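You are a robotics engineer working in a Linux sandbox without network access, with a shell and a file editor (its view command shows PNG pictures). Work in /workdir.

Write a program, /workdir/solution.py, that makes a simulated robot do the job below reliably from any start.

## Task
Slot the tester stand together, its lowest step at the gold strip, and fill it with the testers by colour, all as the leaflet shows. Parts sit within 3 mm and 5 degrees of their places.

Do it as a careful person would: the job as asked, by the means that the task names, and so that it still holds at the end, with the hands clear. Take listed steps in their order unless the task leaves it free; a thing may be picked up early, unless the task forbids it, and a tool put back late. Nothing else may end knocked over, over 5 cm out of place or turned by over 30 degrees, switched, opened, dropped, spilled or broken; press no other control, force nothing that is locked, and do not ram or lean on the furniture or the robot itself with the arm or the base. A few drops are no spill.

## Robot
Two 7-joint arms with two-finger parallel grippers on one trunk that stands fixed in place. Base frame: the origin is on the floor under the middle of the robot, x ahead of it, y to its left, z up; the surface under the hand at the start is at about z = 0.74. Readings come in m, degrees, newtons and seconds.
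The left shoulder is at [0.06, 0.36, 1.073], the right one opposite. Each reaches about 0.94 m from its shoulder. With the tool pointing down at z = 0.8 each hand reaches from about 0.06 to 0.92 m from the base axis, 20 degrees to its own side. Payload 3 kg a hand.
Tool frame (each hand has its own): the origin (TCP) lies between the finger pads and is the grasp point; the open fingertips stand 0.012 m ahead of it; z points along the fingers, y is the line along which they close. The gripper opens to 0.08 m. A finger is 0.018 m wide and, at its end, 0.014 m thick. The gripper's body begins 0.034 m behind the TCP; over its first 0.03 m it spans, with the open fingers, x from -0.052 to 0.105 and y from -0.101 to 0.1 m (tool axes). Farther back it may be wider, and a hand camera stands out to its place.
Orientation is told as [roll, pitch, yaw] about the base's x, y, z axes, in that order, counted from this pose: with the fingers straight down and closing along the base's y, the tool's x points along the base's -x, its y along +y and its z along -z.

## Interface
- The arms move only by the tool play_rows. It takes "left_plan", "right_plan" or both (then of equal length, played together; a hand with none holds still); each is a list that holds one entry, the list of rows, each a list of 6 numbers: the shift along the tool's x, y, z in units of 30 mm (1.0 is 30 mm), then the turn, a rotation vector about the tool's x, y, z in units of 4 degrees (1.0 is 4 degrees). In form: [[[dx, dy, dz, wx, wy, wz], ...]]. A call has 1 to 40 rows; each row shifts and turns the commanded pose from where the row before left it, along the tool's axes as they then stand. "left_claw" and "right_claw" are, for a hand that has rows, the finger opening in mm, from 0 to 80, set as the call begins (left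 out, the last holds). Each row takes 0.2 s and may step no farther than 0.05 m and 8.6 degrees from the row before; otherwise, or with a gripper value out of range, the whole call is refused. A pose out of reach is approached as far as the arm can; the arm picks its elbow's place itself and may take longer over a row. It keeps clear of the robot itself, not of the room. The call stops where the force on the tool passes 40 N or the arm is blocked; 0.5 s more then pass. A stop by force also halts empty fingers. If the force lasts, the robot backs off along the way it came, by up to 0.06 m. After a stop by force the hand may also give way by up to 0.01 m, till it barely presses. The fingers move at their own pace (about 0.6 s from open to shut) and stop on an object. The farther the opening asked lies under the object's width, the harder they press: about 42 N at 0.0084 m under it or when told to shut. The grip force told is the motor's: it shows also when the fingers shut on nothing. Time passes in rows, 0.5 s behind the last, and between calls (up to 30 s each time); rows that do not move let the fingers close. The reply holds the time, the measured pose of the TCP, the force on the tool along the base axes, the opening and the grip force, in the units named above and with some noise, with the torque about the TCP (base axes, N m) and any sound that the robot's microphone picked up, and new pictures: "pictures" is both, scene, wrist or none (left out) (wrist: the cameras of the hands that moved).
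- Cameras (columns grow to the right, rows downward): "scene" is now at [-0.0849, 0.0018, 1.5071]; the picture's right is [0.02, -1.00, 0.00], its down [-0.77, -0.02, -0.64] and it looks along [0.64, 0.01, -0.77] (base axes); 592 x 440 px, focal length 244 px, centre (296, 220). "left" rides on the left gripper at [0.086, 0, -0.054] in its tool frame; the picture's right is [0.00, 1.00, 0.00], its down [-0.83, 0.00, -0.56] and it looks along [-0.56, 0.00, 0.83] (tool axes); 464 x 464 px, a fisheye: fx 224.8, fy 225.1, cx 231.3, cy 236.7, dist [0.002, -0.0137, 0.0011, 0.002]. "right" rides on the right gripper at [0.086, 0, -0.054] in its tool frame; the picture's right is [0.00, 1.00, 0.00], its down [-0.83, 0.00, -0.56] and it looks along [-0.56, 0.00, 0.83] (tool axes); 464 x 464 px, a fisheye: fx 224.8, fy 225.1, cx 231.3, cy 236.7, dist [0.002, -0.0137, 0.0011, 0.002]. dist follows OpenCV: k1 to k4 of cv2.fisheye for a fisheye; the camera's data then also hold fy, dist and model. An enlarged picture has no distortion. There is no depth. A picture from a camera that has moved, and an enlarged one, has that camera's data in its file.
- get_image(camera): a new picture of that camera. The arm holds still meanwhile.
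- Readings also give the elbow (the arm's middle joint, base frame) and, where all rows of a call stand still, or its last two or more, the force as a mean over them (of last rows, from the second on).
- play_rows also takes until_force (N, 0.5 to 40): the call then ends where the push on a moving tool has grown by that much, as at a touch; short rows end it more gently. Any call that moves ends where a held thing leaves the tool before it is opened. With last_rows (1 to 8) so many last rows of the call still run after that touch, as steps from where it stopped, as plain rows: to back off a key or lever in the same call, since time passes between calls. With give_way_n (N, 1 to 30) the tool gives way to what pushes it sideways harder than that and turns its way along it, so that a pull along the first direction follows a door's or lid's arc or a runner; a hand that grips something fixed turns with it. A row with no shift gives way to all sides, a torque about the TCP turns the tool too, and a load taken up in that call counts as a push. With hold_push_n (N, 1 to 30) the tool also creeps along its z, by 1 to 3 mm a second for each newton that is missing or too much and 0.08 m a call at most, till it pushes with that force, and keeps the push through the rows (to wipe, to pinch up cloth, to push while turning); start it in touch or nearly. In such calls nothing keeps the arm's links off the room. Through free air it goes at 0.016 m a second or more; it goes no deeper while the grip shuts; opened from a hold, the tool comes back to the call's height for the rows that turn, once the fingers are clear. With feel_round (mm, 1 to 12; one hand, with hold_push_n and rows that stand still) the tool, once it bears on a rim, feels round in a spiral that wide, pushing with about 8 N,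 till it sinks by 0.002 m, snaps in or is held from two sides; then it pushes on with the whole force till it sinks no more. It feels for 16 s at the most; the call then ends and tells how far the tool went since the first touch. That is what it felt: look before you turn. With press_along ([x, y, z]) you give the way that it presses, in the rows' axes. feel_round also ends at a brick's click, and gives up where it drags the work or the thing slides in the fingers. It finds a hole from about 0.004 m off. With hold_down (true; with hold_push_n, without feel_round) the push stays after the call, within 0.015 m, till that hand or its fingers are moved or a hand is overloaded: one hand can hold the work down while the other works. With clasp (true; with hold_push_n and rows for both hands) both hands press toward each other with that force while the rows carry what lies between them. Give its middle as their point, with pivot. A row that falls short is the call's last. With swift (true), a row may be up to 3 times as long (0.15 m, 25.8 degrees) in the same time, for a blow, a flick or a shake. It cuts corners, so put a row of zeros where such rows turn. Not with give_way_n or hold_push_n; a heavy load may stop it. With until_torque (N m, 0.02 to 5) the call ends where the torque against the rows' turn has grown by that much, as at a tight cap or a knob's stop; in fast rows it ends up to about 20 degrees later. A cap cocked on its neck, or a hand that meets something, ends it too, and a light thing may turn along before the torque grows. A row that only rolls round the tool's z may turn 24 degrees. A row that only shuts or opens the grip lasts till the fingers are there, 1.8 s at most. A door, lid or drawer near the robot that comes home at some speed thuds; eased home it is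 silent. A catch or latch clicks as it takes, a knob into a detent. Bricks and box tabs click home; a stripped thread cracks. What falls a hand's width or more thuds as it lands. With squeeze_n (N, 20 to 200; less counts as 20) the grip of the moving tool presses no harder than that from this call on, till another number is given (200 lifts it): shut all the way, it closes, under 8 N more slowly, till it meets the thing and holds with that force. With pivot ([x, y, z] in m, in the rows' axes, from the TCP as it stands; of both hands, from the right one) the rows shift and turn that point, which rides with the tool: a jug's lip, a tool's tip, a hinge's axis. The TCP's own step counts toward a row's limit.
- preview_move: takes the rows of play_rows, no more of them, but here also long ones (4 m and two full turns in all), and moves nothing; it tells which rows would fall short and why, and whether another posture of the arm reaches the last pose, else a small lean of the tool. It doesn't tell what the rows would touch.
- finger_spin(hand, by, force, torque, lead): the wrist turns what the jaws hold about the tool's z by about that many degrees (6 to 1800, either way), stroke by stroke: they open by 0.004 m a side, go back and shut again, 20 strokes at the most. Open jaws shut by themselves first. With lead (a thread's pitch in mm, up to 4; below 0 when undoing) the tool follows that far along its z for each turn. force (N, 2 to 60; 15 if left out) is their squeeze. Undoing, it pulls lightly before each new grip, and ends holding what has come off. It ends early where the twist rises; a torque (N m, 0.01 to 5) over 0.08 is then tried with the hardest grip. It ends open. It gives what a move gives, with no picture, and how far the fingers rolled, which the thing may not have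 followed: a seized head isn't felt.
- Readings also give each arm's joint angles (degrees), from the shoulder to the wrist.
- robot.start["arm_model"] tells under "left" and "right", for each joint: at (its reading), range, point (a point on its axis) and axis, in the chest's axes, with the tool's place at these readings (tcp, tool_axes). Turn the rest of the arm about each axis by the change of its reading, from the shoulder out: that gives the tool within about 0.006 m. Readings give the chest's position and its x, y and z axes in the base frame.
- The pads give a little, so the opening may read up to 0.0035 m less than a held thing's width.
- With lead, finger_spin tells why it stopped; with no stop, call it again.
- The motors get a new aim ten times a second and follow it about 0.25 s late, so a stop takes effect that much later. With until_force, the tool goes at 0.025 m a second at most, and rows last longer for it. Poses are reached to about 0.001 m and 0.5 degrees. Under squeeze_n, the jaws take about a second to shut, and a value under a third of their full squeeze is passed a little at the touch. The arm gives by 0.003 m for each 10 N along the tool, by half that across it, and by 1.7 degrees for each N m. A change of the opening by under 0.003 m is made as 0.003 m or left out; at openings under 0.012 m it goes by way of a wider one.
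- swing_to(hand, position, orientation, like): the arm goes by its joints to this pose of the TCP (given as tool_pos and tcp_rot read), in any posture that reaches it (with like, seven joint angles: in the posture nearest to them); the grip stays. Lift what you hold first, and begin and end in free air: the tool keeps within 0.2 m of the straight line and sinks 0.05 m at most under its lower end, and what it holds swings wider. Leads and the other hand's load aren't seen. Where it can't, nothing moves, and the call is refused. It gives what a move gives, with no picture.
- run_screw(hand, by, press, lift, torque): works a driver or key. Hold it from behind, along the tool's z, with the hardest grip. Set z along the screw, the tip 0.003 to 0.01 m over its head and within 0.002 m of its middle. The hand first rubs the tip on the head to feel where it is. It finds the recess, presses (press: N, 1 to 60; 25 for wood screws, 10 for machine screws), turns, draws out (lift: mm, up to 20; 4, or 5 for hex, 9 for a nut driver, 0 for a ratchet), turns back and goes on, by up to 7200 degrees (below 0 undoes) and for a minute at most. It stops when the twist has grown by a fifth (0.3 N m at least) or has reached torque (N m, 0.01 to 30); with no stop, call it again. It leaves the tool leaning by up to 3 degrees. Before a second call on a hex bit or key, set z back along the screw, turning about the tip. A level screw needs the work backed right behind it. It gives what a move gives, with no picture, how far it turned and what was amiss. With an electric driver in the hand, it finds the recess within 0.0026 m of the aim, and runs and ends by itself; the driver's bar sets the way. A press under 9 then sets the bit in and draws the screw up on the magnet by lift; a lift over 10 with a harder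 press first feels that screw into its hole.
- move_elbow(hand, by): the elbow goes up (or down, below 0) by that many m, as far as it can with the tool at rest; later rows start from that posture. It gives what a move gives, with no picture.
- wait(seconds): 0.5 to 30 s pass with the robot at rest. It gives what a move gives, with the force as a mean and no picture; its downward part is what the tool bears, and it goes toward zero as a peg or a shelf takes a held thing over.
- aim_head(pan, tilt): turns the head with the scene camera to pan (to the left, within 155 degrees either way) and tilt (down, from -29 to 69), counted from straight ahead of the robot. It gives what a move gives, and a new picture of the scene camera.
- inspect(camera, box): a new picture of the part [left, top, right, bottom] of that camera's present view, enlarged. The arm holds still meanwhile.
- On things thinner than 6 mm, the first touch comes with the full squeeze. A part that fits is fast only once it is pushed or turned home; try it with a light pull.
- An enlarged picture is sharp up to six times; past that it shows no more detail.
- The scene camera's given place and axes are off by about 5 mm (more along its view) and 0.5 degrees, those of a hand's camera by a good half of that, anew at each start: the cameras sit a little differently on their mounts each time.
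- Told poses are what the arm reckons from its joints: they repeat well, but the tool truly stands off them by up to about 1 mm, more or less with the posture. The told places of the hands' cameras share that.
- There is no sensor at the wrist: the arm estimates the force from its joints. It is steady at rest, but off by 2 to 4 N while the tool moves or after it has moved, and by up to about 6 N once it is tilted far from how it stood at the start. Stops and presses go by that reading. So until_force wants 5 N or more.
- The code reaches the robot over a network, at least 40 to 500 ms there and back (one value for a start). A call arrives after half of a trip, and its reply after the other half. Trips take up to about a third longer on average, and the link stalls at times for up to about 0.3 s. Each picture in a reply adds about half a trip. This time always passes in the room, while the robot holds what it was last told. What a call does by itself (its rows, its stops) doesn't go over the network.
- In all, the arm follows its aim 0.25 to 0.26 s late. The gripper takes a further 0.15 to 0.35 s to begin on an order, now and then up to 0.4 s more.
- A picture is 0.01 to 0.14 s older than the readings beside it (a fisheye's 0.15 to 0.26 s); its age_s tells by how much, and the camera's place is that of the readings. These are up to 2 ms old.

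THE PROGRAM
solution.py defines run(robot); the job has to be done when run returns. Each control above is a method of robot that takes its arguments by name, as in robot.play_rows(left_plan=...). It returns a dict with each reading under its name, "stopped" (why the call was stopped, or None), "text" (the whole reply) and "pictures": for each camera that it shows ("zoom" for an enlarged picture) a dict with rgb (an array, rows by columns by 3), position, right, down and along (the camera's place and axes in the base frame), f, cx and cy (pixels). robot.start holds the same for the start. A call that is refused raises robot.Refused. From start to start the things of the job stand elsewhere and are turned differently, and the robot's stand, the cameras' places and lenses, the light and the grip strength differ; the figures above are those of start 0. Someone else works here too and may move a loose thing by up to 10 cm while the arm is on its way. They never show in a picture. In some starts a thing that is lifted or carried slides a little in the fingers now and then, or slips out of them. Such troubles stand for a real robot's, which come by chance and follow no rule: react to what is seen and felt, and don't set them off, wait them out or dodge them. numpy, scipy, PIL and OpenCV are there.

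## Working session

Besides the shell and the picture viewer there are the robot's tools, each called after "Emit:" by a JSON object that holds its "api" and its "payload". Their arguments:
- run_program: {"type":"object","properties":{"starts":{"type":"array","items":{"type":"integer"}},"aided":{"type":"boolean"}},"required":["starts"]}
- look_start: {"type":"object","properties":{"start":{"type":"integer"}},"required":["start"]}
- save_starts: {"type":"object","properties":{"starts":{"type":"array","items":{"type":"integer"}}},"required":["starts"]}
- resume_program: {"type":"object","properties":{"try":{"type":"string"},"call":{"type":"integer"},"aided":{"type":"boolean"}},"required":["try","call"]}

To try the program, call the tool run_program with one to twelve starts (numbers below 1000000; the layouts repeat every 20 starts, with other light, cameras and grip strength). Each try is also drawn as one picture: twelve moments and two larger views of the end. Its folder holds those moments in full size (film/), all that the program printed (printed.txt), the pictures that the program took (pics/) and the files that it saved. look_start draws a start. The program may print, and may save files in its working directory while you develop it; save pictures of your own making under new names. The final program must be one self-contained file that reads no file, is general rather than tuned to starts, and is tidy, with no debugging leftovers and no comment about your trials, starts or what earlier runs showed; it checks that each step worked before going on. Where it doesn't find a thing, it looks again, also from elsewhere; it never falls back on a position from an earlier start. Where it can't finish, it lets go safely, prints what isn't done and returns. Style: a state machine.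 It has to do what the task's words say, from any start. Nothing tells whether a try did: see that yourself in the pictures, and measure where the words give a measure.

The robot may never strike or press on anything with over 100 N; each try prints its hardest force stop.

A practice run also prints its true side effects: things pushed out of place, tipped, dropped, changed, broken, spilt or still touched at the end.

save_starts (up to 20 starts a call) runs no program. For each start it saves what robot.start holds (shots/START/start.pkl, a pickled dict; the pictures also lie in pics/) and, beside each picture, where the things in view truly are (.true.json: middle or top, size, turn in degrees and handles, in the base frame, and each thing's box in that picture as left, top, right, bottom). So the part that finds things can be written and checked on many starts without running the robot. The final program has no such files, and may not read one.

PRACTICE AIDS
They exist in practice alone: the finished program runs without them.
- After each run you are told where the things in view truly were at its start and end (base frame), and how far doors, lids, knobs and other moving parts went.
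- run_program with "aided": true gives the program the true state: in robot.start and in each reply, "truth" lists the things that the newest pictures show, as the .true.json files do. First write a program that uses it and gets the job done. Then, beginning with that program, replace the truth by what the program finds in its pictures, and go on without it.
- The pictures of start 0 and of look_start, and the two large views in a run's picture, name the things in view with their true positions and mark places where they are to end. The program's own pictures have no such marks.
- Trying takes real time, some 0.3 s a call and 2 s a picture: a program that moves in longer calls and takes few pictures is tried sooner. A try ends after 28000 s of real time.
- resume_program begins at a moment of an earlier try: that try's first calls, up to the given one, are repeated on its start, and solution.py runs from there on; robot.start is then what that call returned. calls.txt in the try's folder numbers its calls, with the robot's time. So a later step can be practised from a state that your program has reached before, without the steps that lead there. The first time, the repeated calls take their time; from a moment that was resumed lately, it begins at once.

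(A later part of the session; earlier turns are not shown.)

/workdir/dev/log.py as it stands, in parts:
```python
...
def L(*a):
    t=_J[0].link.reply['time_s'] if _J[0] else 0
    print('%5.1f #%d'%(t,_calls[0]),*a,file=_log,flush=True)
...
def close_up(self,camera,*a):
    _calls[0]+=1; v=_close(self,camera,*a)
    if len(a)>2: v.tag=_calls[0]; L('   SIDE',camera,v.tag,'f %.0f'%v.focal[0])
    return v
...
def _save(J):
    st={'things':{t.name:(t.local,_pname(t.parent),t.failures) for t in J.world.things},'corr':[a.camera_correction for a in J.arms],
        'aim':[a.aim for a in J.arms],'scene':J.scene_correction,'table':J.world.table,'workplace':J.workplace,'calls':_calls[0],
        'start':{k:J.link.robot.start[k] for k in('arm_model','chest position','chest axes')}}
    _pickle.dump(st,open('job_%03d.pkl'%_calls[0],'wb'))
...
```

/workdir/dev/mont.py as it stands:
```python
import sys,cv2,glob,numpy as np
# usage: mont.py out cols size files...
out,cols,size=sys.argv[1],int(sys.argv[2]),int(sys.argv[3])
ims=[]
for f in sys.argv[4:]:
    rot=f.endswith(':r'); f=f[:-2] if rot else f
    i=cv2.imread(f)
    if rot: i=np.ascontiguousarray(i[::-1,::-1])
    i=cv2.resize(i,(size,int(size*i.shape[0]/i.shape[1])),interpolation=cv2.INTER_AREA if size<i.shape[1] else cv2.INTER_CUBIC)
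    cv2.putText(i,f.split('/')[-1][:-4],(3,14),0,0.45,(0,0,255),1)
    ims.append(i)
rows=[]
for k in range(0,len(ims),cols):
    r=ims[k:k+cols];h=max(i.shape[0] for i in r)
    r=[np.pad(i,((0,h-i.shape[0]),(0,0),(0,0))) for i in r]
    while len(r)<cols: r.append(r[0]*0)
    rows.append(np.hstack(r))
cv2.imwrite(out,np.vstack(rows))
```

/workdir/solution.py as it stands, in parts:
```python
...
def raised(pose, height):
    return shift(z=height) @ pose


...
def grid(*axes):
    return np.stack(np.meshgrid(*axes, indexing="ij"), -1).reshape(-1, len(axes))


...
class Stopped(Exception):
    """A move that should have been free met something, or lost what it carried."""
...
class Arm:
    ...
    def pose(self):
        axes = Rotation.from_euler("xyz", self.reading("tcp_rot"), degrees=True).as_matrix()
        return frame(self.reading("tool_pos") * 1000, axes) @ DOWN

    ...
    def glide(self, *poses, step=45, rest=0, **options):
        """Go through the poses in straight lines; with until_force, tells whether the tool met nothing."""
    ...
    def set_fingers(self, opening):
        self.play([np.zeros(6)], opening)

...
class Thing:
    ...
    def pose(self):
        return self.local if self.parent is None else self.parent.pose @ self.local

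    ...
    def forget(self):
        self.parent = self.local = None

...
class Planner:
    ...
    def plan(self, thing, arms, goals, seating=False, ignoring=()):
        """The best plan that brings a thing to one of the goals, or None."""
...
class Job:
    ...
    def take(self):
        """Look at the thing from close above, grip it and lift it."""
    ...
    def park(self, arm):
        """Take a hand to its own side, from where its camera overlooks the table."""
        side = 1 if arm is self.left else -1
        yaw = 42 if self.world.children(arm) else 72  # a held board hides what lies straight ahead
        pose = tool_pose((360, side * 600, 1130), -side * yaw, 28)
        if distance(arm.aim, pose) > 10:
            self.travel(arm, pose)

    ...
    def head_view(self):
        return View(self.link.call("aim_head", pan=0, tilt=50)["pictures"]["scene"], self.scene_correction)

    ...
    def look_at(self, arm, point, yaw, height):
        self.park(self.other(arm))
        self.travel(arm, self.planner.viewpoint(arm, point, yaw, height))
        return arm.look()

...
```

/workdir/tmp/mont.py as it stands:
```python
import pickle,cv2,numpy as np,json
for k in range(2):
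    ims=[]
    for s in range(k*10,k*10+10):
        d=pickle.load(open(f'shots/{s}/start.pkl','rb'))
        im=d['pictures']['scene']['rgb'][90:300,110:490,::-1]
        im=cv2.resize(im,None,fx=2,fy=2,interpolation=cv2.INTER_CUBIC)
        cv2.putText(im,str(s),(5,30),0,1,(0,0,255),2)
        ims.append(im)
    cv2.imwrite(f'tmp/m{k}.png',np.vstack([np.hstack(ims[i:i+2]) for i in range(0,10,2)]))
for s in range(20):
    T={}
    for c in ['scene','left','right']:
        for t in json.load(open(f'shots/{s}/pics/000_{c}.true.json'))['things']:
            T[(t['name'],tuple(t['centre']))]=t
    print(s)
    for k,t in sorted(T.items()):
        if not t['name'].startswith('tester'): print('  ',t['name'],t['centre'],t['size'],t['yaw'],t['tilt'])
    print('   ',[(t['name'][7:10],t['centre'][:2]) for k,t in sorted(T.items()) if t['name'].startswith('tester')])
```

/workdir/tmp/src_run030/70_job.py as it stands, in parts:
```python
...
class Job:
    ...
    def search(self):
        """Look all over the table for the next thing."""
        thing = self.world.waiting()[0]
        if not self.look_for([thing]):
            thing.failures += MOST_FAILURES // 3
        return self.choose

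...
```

```bash
cd /workdir && grep -n "white pot" runs/030_start155/log.txt | head; dev/lg.sh 030 155 0 22 150 | grep "find\|STATE\|workplace"; ls runs/030_start155/pics | head -20; cat dev/dbg.py; cat src/20_vision.py
```

```text
50: 49.3 #20    find white pot True [640.2 420.1 760.2  56.8] LYING 
353:301.4 #151    find white pot True [ 679.6  308.1  760.2 -120.4] LYING near
890:707.8 #354 STATE set_aside white pot
892:707.8 #354 STATE set_aside white pot
894:707.8 #354 STATE set_aside white pot
896:707.8 #354 STATE set_aside white pot
898:707.8 #354 STATE set_aside white pot
900:707.8 #354 STATE set_aside white pot
902:707.8 #354 STATE set_aside white pot
904:707.8 #354 STATE set_aside white pot
 0.0 #0 STATE survey
 10.0 #5 find plinth True [503.8 -79. 766. 2.4] 
 10.0 #5 find rack True [ 484.7 -350.9 760. -16.7] 
 10.0 #5 find leaflet True [654.1 345.3 740. 2.4] 
 49.3 #20 find rack True [ 481.4 -354.5 760. -17.2] 
 49.3 #20 find leaflet True [661.3 344.5 740. 1.7] 
 49.3 #20 find pot shelf True [468.9 262.8 740. -0.4] 
 49.3 #20 find middle shelf True [498.2 343.9 740. -0.9] 
 49.3 #20 find top shelf True [486. 170.7 740. -0.1] 
 49.3 #20 find pink spray True [ 310.1 -147.3 740. 0. ] 
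 49.3 #20 find purple spray True [ 240.4 -274.9 740. 0. ] 
 49.3 #20 find teal spray True [256.7 103.1 740. 0. ] 
 49.3 #20 find black spray True [243. -35.3 740. 0. ] 
 49.3 #20 find brown dropper True [241.5 159.7 740. 0. ] 
 49.3 #20 find red dropper True [ 232.4 -134.7 740. 0. ] 
 49.3 #20 find orange dropper True [314.5 54.9 740. 0. ] 
 49.3 #20 find blue dropper True [481.8 84.3 740. 0. ] 
 49.3 #20 find white pot True [640.2 420.1 760.2 56.8] LYING 
 49.3 #20 find yellow pot True [347.8 422. 740. 0. ] 
 49.3 #20 find green pot True [308.3 -30.7 740. 0. ] 
 49.3 #20 STATE look_for 
 49.3 #20 workplace None
 49.3 #20 STATE choose
 49.3 #20 STATE take left cheek right turn 0 grip [0] seating True
000_left.json
000_left.png
000_right.json
000_right.png
000_scene.json
000_scene.png
004_scene.json
004_scene.png
005_zoom.json
005_zoom.png
006_zoom.json
006_zoom.png
010_left.json
010_left.png
013_left.json
013_left.png
015_left.json
015_left.png
021_right.json
021_right.png
import sys,glob,json,pickle
exec(''.join(open(f).read() for f in sorted(glob.glob('/workdir/src/*.py'))))
def load(f):
    z=json.load(open(f[:-4]+'.json'));z['rgb']=cv2.imread(f)[...,::-1];return z
def overlay(view,items,scale=2,blockers=(),im=None):
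    if im is None: im=cv2.resize((view.rgb[...,::-1]*255).astype(np.uint8),None,fx=scale,fy=scale,interpolation=cv2.INTER_CUBIC)
    for shape,pose,col in items:
        P,_=shape.edges(apply(inverse(pose),view.eye)); P=apply(pose,P)
        ok=np.ones(len(P),bool)
        for s in list(blockers)+view.hand: ok&=~s.hides(view.eye,P+unit(view.eye-P),-0.2)
        for u in (view.pixels(P[ok])+0.5)*scale-0.5:
            if 0<=u[0]<im.shape[1]-1 and 0<=u[1]<im.shape[0]-1: im[int(u[1]+.5),int(u[0]+.5)]=col
    return im
def tpose(t,dz):
    return shift(*(np.array(t['centre'])*1000+[0,0,dz]))@turn(z=t['yaw'])
def truth(s):
    T=json.load(open(f'/workdir/shots/{s%20}/pics/000_scene.true.json'))['things']
    N=['plinth','cheek1','cheek2','brace','sign','white','yellow','green','pshelf','brown','red','orange','blue','bshelf','pink','purple']
    dz={'plinth':13,'cheek1':-60.5,'cheek2':-60.5,'brace':-20,'sign':-55,'pshelf':-6,'bshelf':-6}
    out={n:tpose(t,dz.get(n,0)) for n,t in zip(N,T)}
    for n in out:
        if n not in dz: out[n][2,3]=740
    return out

# ---------------------------------------------------------------------------------------------------
# Pictures
# ---------------------------------------------------------------------------------------------------

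TABLE_RGB = np.array([116, 140, 165], np.float32) / 255
# Hue, saturation and brightness of each material, once a picture is balanced on the table's blue.
COLOURS = {
    "table": (210, 0.30, 0.60), "shade": (212, 0.30, 0.38), "wood": (39, 0.40, 0.68), "walnut": (23, 0.37, 0.32),
    "rack": (31, 0.48, 0.42), "sign": (110, 0.18, 0.20), "white": (60, 0.04, 0.80), "grey": (60, 0.04, 0.50),
    "yellow": (45, 0.69, 0.72), "green": (112, 0.32, 0.58), "pink": (340, 0.29, 0.72), "purple": (264, 0.44, 0.52),
    "teal": (178, 0.55, 0.52), "black": (220, 0.06, 0.21), "brown": (17, 0.52, 0.33), "red": (2, 0.63, 0.50),
    "orange": (28, 0.70, 0.72), "blue": (228, 0.55, 0.48),
}


def sample(image, pixels):
    """The image's values at an array of pixels with three axes; 0 outside."""
    pixels = np.clip(pixels, -1e4, 1e4).astype(np.float32)
    return cv2.remap(image, pixels[..., 0], pixels[..., 1], cv2.INTER_LINEAR)


class View:
    """A picture, with the pose of its camera and the solids of the hand that carries it."""

    def __init__(self, picture, correction=np.eye(4), hand=()):
        self.rgb = np.asarray(picture["rgb"], np.float32) / 255
        axes = np.array([picture["right"], picture["down"], picture["along"]], float).T
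        self.told = frame(np.array(picture["position"]) * 1000, Rotation.from_matrix(axes).as_matrix())
        self.pose = self.told @ correction
        self.focal = np.array([picture["f"], picture.get("fy", picture["f"])], float)
        self.centre = np.array([picture["cx"], picture["cy"]], float)
        self.distortion = picture["dist"] if picture.get("model") == "fisheye" else None
        self.size = np.array(self.rgb.shape[1::-1])
        self.hand = list(hand)

    @property
    def eye(self):
        return self.pose[:3, 3]

    def project(self, points):
        """Pixels of points that are given in the camera's axes."""
        if self.distortion is None:
            return self.centre + self.focal * points[..., :2] / np.maximum(points[..., 2:], 1e-3)
        radius = np.maximum(np.hypot(points[..., 0], points[..., 1]), 1e-9)
        angle = np.minimum(np.arctan2(radius, points[..., 2]), 1.5)
        bent = angle * (1 + sum(k * angle ** (2 * i + 2) for i, k in enumerate(self.distortion)))
        return self.centre + self.focal * points[..., :2] * (bent / radius)[..., None]

    def pixels(self, points):
        return self.project(apply(inverse(self.pose), points))

    def contains(self, pixels, margin=3):
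        inside = ((pixels > margin) & (pixels < self.size - 1 - margin)).all(-1)
        if self.distortion is not None:
            inside &= np.linalg.norm(pixels - self.centre, axis=-1) < self.size[0] / 2 + 14 - margin
        return inside

    def shows(self, points, blockers):
        """Which of the points are in sight."""
        seen = sample(self.free, self.pixels(points)[None])[0] > 0.99
        for solid in blockers:
            seen &= ~solid.hides(self.eye, points + unit(self.eye - points), grow=-0.2)
        return seen

    def share(self, materials):
        return sum(self.materials[name] for name in materials) * self.free

    @cached_property
    def free(self):
        """1 where the picture shows the room, 0 where it shows the hand or nothing."""
        mask = self.contains(grid(*map(np.arange, self.size)), 0).reshape(self.size).T.astype(np.uint8).copy()
        for solid in self.hand:
            points = solid.skin(8)
            for piece in np.array_split(points[np.argsort(self.pixels(points)[:, 0])], 1 + len(points) // 150):
                cv2.fillConvexPoly(mask, cv2.convexHull(self.pixels(piece).round().astype(np.int32)), 0)
        return cv2.erode(mask, np.ones((7, 7), np.uint8)).astype(np.float32)

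    @cached_property
    def gradient(self):
        """The change of each colour along x and y, as a share of the brightness round about."""
        smooth, level = (cv2.GaussianBlur(self.rgb, (0, 0), blur) for blur in (0.8, 6))
        return [cv2.Sobel(smooth, cv2.CV_32F, dx, 1 - dx, scale=1 / 8) / (level + 0.12) for dx in (1, 0)]

    @cached_property
    def balanced(self):
        """The picture scaled so that the table has its own blue."""
        pixels = self.pixels(grid(np.arange(300, 800, 8), np.arange(-550, 550, 8), [TABLE_Z]))[None]
        seen = sample(self.rgb, pixels)[sample(self.free, pixels) > 0.99]
        blueness = (seen[:, 2] - seen[:, 0]) / (seen.sum(1) + 0.1)
        if len(seen) < 30:
            return self.rgb
        table = seen[blueness > np.percentile(blueness, 90) - 0.045]
        return cv2.GaussianBlur(self.rgb, (0, 0), 0.6) * TABLE_RGB / np.median(table, 0)

    @cached_property
    def materials(self):
        """For each material, how likely each pixel shows it."""
        hue, saturation, brightness = cv2.split(cv2.cvtColor(self.balanced.astype(np.float32), cv2.COLOR_RGB2HSV))
        hue, brightness = np.radians(hue), np.log(brightness + 0.04)
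        likely = {}
        for name, (h, s, v) in COLOURS.items():
            off_hue = 2 * saturation * s * (1 - np.cos(hue - np.float32(np.radians(h)))) / 0.055 ** 2
            off_rest = ((saturation - s) / (0.05 + 0.1 * s)) ** 2 + ((brightness - np.float32(np.log(v + 0.04))) / 0.24) ** 2
            likely[name] = (1 + (off_hue + off_rest) / 8) ** -5
        total = sum(likely.values()) + 0.002
        return {name: (value / total).astype(np.float32) for name, value in likely.items()}


# ---------------------------------------------------------------------------------------------------
# Measuring things, by their edges
# ---------------------------------------------------------------------------------------------------

@dataclass
class Fit:
    pose: np.ndarray
    quality: float  # the share of the expected edges that the pictures show
    count: int      # how many edge samples were expected
    shown: float = 1.0  # their share of those that would show if nothing hid them

    def beats(self, other):
        """Whether this fit is clearly the better one."""
        return self.quality > other.quality + 0.1 and self.quality * self.count > 1.15 * other.quality * other.count


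def edge_profiles(view, pixels, normals, reach):
    """The strength (0 to 1) of edges found across each expected edge, and their exact offsets."""
    offsets = np.arange(-reach - 1, reach + 2)
    line = pixels[:, None] + offsets[:, None] * normals[:, None]
    tangents = normals[:, ::-1] * (1, -1)
    gx, gy = (sum(sample(part, line + along * tangents[:, None]) for along in (-1.5, 0, 1.5)) / 3 for part in view.gradient)
    across, along = (np.linalg.norm(gx * way[:, :1, None] + gy * way[:, 1:, None], axis=-1) for way in (normals, tangents))
    before, here, after = across[:, :-2], across[:, 1:-1], across[:, 2:]
    clean = np.maximum(here - 1.5 * along[:, 1:-1], 0) ** 2
    strength = clean / (clean + 0.025 ** 2) * (here > before) * (here >= after) * view.contains(line[:, 1:-1])
    return strength, offsets[1:-1] + 0.5 * (after - before) / np.maximum(2 * here - before - after, 1e-9)


def gather_edges(shape, views, placing, guess, spread, blockers):
    """For the shape's edges in sight: how they move with each unknown, and the edges found near them."""
    found = []
    for view in views:
        to_camera = placing(guess, view)
        points, tangents = shape.edges(inverse(to_camera)[:3, 3])
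        pixels = view.project(apply(to_camera, points))
        ways = view.project(apply(to_camera, points + 0.1 * tangents)) - pixels
        lengths = np.linalg.norm(ways, axis=1)
        seen = view.contains(pixels) & (lengths * np.linalg.norm(apply(to_camera, points), axis=1) > 0.02 * view.focal[0])
        in_room = apply(view.pose @ to_camera, points)
        for solid in list(blockers) + view.hand:
            seen &= ~solid.hides(view.eye, in_room + 1.0 * unit(view.eye - in_room), grow=-0.2)
        if seen.any():
            points, pixels, normals = points[seen], pixels[seen], unit(ways[seen, ::-1] * (1, -1))
            slopes = [((view.project(apply(placing(guess + 0.01 * step, view), points)) - pixels) * normals).sum(1) * 100
                      for step in np.eye(len(guess))]
            found.append((view, pixels, normals, np.array(slopes).T))
    if not found:
        return None
    slopes = np.concatenate([item[3] for item in found])
    reach = int(np.clip(2.2 * np.percentile(np.linalg.norm(slopes * spread, axis=1), 85), 5, 60))
    profiles = [edge_profiles(view, pixels, normals, reach) for view, pixels, normals, _ in found]
    return slopes, np.concatenate([p[0] for p in profiles]), np.concatenate([p[1] for p in profiles])


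def best_jump(slopes, strength, spread, guess, prior):
    """The change of the unknowns that lays most expected edges on found ones, by narrowing random trials."""
    random = np.random.default_rng(0)
    chosen = random.permutation(len(slopes))[:450]
    slopes, strength, reach = slopes[chosen], strength[chosen].astype(np.float32), strength.shape[1] // 2
    width = max(1.0, 0.2 * np.median(np.linalg.norm(slopes * spread, axis=1)))
    seeds, scatter = np.zeros((1, len(spread))), spread
    for _ in range(5):
        trials = seeds[random.integers(len(seeds), size=2500)] + random.normal(size=(2500, len(spread))) * scatter
        trials = np.concatenate([seeds, trials])
        padded = np.pad(strength, ((0, 0), (int(3 * width) + 2,) * 2))
        near = np.max([np.roll(padded, k, 1) * np.exp(-0.5 * (k / width) ** 2)
                       for k in range(-int(2.5 * width), int(2.5 * width) + 1)], 0)
        columns = np.clip((trials @ slopes.T + reach + int(3 * width) + 2.5).astype(int), 0, near.shape[1] - 1)
        scores = near[np.arange(len(slopes)), columns].mean(1) - 0.002 * (((guess + trials) / prior) ** 2).sum(1)
        seeds = trials[np.argsort(-scores)[:25]]
        scatter, width = scatter * 0.45, max(0.9, width * 0.7)
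    return seeds[0]


def fit_edges(shape, views, placing, prior, blockers=(), jumps=2):
    """Fit unknowns, expected near 0 within prior, where placing(unknowns, view) puts the shape in a camera."""
    prior = np.maximum(np.array(prior, float), 1e-4)
    guess = np.zeros(len(prior))
    for share in [1, 0.4, 0.4][:jumps] + [0, 0]:
        edges = gather_edges(shape, views, placing, guess, prior * share, blockers)
        if edges is None or len(edges[0]) < 12:
            return guess, 0.0, 0
        slopes, strength, offsets = edges
        change = best_jump(slopes, strength, prior * share, guess, prior) if share else np.zeros(len(prior))
        for width in (1.5, 1.0, 0.8, 0.7, 0.7):
            misses = offsets - (slopes @ change)[:, None]
            match = strength * np.exp(-0.5 * (misses / width) ** 2)
            weights, misses = match.max(1), misses[np.arange(len(match)), match.argmax(1)]
            weighted = slopes.T * weights * min(1, 400 / len(weights))  # samples along an edge err alike
            change += np.linalg.solve(weighted @ slopes + np.diag(prior ** -2.0),
                                      weighted @ misses - (guess + change) / prior ** 2)
        guess, matched = guess + change, (np.abs(misses) < 1.0) & (weights > 0.15)
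    telling = slopes[:, :2] ** 2 + 1e-9  # a shape that is off along one way still matches the edges that run that way
    return guess, float(min(matched.mean(), 0.2 + (matched @ telling / telling.sum(0)).min())), len(matched)


def fit_pose(shape, views, pose, prior, blockers=(), pivot=np.eye(4), jumps=2):
    """Measure a thing expected at pose; prior tells how far it may be off along and about the pivot's axes."""
    def placed(change):
        return pose @ pivot @ nudge(change) @ inverse(pivot)

    change, quality, count = fit_edges(shape, views, lambda change, view: inverse(view.pose) @ placed(change),
                                       prior, blockers, jumps)
    unhidden = max(len(shape.edges(apply(inverse(placed(change)), view.eye))[0]) for view in views)
    return Fit(placed(change), quality, count, count / max(unhidden, 1))


def fit_camera(shots, plinth, camera_prior, play, blockers):
    """Correct a camera by its shots of the plinth, each a list of views from one place; the plinth may be off by play.

    Sets the views right, and gives the camera's correction and the plinth's fit.
    """
    def placing(change, view):
        return inverse(view.told @ nudge(change[:6])) @ plinth @ nudge(change[6:])

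    def misses(change):
        return np.r_[np.ravel([apply(placing(change, shot[0]), corners) - there for shot, there in zip(shots, seen)]),
                     change / prior]

    prior = np.array([*camera_prior, play, play, 0.5, 1e-3, 1e-3, play / 4])
    corners, views = slab(-135, 135, -112, 112, 0, 200), sum(shots, [])
    seen = [apply(inverse(shot[0].pose) @ fit_pose(PLINTH, shot, plinth, (10, 10, 5, 0.4, 0.4, 1.5), blockers, jumps=3).pose,
                  corners) for shot in shots]
    rough = least_squares(misses, np.zeros(12), x_scale=prior).x
    fine, quality, count = fit_edges(PLINTH, views, lambda change, view: placing(rough + change, view), prior, blockers, jumps=0)
    change = rough + fine
    for view in views:
        view.pose = view.told @ nudge(change[:6])
    return nudge(change[:6]), Fit(plinth @ nudge(change[6:] * (1, 1, 0, 0, 0, 1)), quality, count)
```

View /workdir/tmp/m.png

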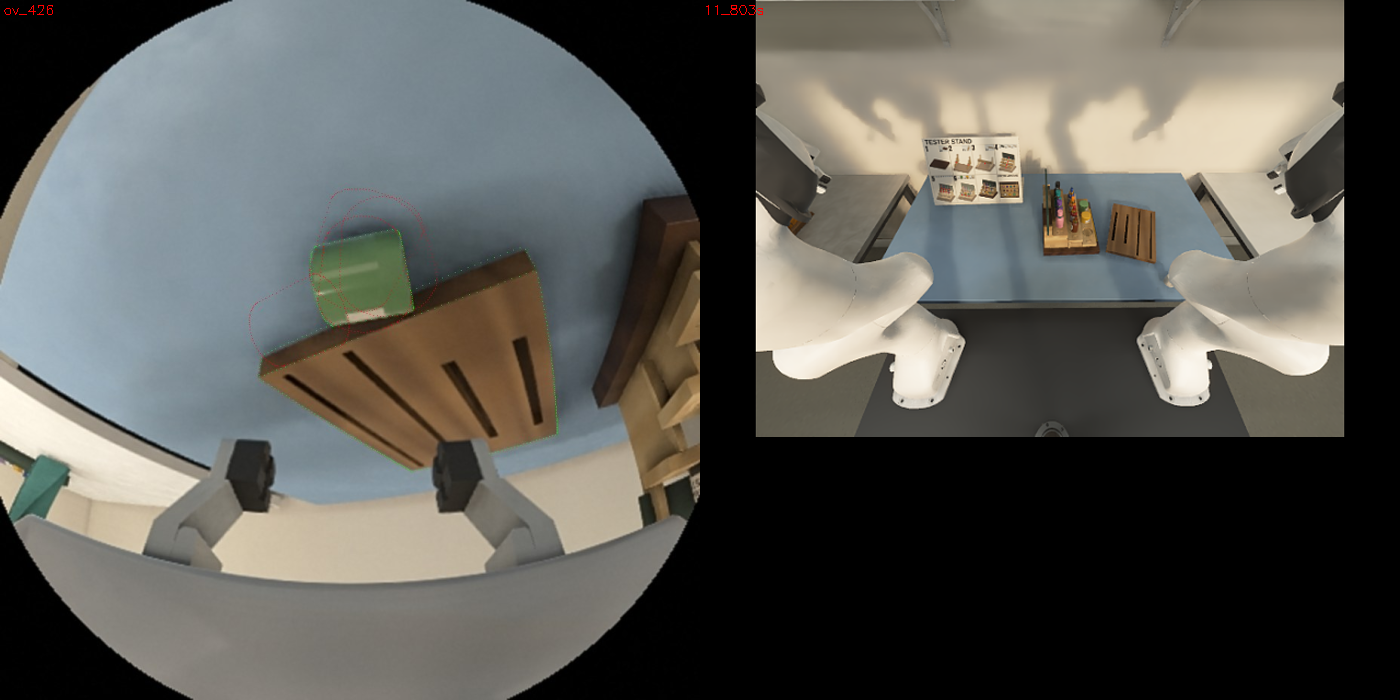

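```bash
cd /workdir && for f in runs/*/log.txt; do grep -B3 "held thing left" $f | grep -E "STATE (put|take|lay|hand)|held thing" | cut -c1-140 | sed "s|^|$(basename $(dirname $f)) |"; done | sed 's/  */ /g; s/STOP the held thing left the tool/LEFT/' | head -70; ls -d runs/*/ | wc -l; cat runs/030_start158/printed.txt | tail -30
```

```text
016_start84 116.2 #60 STATE hand_over
016_start84 118.0 #61 play_ r 4 [ 574.2 -414.3 1005.4] [ 0.1 -20.1 -1.7] F [-0.6 0.8 0.5] gap 0.0 LEFT 
016_start85 494.8 #264 STATE put orange dropper right turn 15 grip [0] seating True
016_start85 496.4 #265 play_ r 4 [379.3 140.9 980.2] [ 0.1 -19.9 14.9] F [-0.9 0.4 -2.9] gap 0.0 LEFT 
016_start85 693.7 #368 STATE put white pot left turn 0 grip [0] seating True
016_start85 695.3 #369 play_ l 4 [ 418.2 -168. 919.9] [ 0.2 -20.1 -0.3] F [-0.9 0.6 -2.9] gap 0.0 LEFT 
019_start100 211.3 #119 STATE put pot shelf left turn 180 grip [0] seating True
019_start100 213.2 #120 play_ l 4 [591.2 301.4 956.3] [ 0.1 -0.1 -87.1] F [-1.6 -0.6 1.4] gap 0.0 LEFT heard: thud
021_start85 661.5 #350 STATE put yellow pot left turn 240 grip [0] seating True
021_start85 663.3 #351 play_ l 4 [471.9 386.6 953.1] [ 0.1 -20. -119.9] F [-0.4 -0.3 -1.4] gap 0.0 LEFT 
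022_start112 239.8 #141 STATE put pot shelf left turn 180 grip [0] seating True
022_start112 240.4 #142 play_ l 3 [716. 254.7 783.8] [ -0.2 0. -90. ] F [0.7 0.3 0. ] gap 0.0 LEFT 
022_start112 704.1 #403 STATE put green pot right turn 15 grip [0] seating True
022_start112 704.9 #404 play_ r 4 [ 683.8 -506.4 808.3] [ -0.1 -20.1 15.1] F [ 0.3 1.6 -1.2] gap 0.0 LEFT 
022_start114 622.5 #363 STATE put white pot right turn 0 grip [0] seating True
022_start114 623.2 #364 play_ r 3 [462.3 -41.8 805. ] [ 0.1 -20.1 -0.1] F [ 0.1 1.6 -0.1] gap 0.0 LEFT 
022_start114 647.2 #376 play_ l 3 [456.8 -40.5 796.2] [ 0.2 -20.1 -14.9] F [ 1.5 1. -0.4] gap 0.0 LEFT 
022_start118 624.4 #353 STATE put yellow pot left turn 195 grip [0] seating True
022_start118 625.7 #354 play_ l 3 [424.5 200.5 904.1] [ 0. -20.1 -164.9] F [ 1.8 -0.7 0. ] gap 12.7 LEFT 
024_start146 210.1 #116 STATE put cross brace right turn 0 grip [0] seating True
024_start146 213.2 #118 swing r 0 [ 577.3 -334. 980.2] [ 0.2 0.3 20.4] F [ 0.9 -1.2 0.1] gap 0.0 LEFT stopped (righ
030_start145 714.6 #367 STATE put white pot right turn 165 grip [0] seating True
030_start145 716.5 #368 play_ r 4 [ 418. -170.3 967.8] [ 0. -20. 164.9] F [ 0.4 0.2 -0.4] gap 0.0 LEFT 
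030_start145 812.0 #415 STATE put green pot right turn 165 grip [0] seating True
030_start145 813.8 #416 play_ r 3 [ 428.5 -333.6 924.9] [ -0.3 -19.9 164.9] F [1.3 0. 0. ] gap 29.4 LEFT heard: thud
030_start147 689.2 #401 play_ l 3 [ 474. -106.7 795.9] [ 0.1 -20.1 -90.1] F [ 4.7 -1.8 0.2] gap 29.1 LEFT 
030_start158 126.0 #78 STATE take cross brace left turn 0 grip [0] seating True
030_start158 127.2 #79 play_ r 2 [ 556.2 -314.6 924.9] [ 0. -20.1 4.3] F [-0.7 -0.1 -0.1] gap 0.0 LEFT 
95
Not done: cross brace, pot shelf, middle shelf, top shelf, header sign, pink spray, purple spray, teal spray, black spray, brown dropper, red dropper, orange dropper, blue dropper, white pot, yellow pot, green pot
```

```bash
cd /workdir && python3 dev/mont.py tmp/m.png 2 700 runs/030_start158/ov_074.jpg runs/030_start158/ov_081.jpg runs/030_start158/ov_090.jpg runs/030_start158/ov_103.jpg
```

```text
(no output)
```

View /workdir/tmp/m.png

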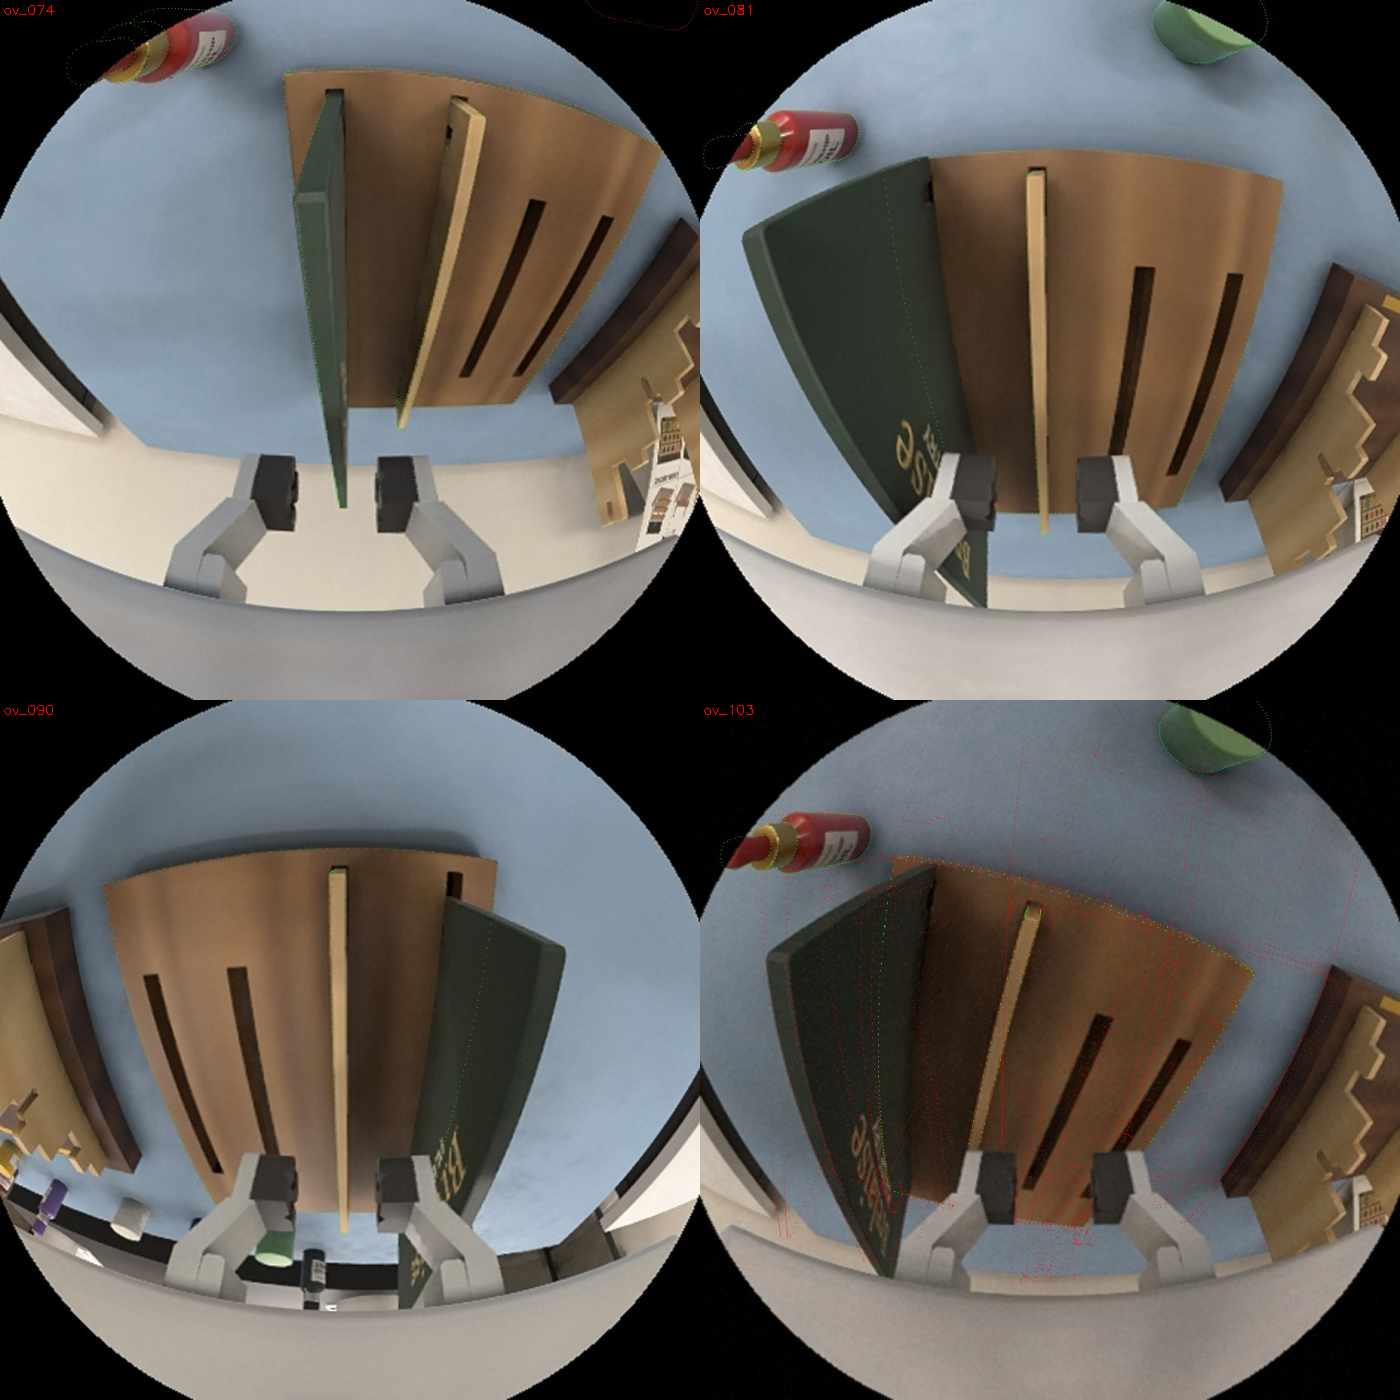

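```bash
cd /workdir && grep -H "SLID " runs/*/log.txt | sed 's|runs/||; s|/log.txt:| |' | python3 -c "
import sys,re,numpy as np
rows=[]
for l in sys.stdin:
    m=re.search(r'SLID (.*?) \[(.*)\]',l); v=np.array(m[2].split(),float)
    if np.hypot(v[0],v[2])>5.5 or abs(v[4])>3: rows.append((m[1].split()[-1],round(np.hypot(v[0],v[2]),1),v[4],l.split()[0],l.split()[2]))
for r in sorted(rows): print(*r)
"
```

```text
brace 3.8 5.8 022_start120 #179
brace 7.0 0.4 022_start116 #167
cheek 1.1 3.2 016_start89 #132
cheek 10.8 -9.4 016_start84 #31
cheek 15.6 8.5 016_start84 #32
cheek 18.1 -0.2 024_start132 #34
cheek 19.1 0.1 024_start137 #57
dropper 19.3 0.6 030_start147 #322
dropper 22.6 -0.2 030_start166 #361
dropper 23.5 2.3 022_start113 #317
dropper 24.1 0.3 030_start157 #338
dropper 25.3 -0.3 022_start129 #365
sign 1.6 -3.4 022_start119 #263
sign 2.7 -3.2 022_start119 #199
sign 5.2 -4.8 020_start109 #253
sign 6.2 -0.8 024_start146 #127
sign 7.3 -2.3 019_start100 #65
sign 8.5 -1.3 019_start100 #104
sign 8.7 0.5 019_start100 #181
sign 12.4 -1.3 019_start109 #227
sign 13.3 0.4 019_start100 #184
spray 0.7 5.7 029_start135 #443
spray 21.0 0.4 022_start113 #282
spray 25.2 -0.6 019_start109 #243
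spray 27.5 -0.0 030_start147 #285
```

```bash
cd /workdir && cat > dev/drop.py <<'EOF'

# DEV: let a board go while it is lifted, and save pictures of where it lands
def _dump(v): return dict(rgb=(v.rgb*255).round().astype(np.uint8),pose=v.pose,told=v.told,focal=v.focal,centre=v.centre,distortion=v.distortion,hand=[(s.pose,s.half,s.radius) for s in v.hand])
def dev_setup(J):
    seed=int(abs(J.left.pose[0,3]*100+J.right.pose[1,3]*1000+J.head_eye[0]*1e4))
    rng=np.random.default_rng(seed); W=J.world
    target=[W.cheeks[0],W.cheeks[1],W.brace,W.brace,W.brace,W.sign,W.sign][rng.integers(7)]
    height=float(rng.choice([0,15,35,60,100])); take=J.take; done=[]
    def dropping():
        nxt=take()
        if J.plan.thing is target and target.parent is J.plan.arm and not done:
            done.append(1); arm=J.plan.arm; L('DROP',target.name,height); print('DROP',target.name,height)
            if height: arm.glide(raised(arm.aim,height))
            spot=target.pose
            try: arm.glide(raised(arm.aim,120),opening=arm.gap+4)
            except Stopped: pass
            arm.aim=arm.pose; arm.set_fingers(0)
            if not COLLECT: raise Stopped('dev')
            target.forget(); p=np.r_[spot[:2,3],760]; views=[]
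            for yaw,off in ((0,(0,0)),(-60,(0,110)),(60,(0,-110)),(120,(0,0))):
                views.append(J.look_at(arm,p+(*off,0),yaw,270))
            truth=J.link.reply.get('truth')
            J.park(arm); whole=J.head_view()
            views.append(J.link.close_up('scene',whole,p+grid([-200,200],[-200,200],[-20,100])))
            _save(J); _pickle.dump(dict(views=[_dump(v) for v in views],name=target.name,spot=spot,truth=truth,call=_calls[0]),open('drop.pkl','wb'))
            return None
        return nxt
    J.take=dropping
EOF
echo "COLLECT=True" > tmp/collect.py; dev/build.sh dev/log.py dev/drop.py tmp/collect.py; python3 -c "import ast;ast.parse(open('/workdir/solution.py').read())"; cat dev/build.sh
```

```text
2079 solution.py
#!/bin/bash
# usage: build.sh [extra dev files...]
cd /workdir; cat src/*.py "$@" > solution.py; python3 -c "import ast;ast.parse(open('solution.py').read())" && wc -l solution.py
```

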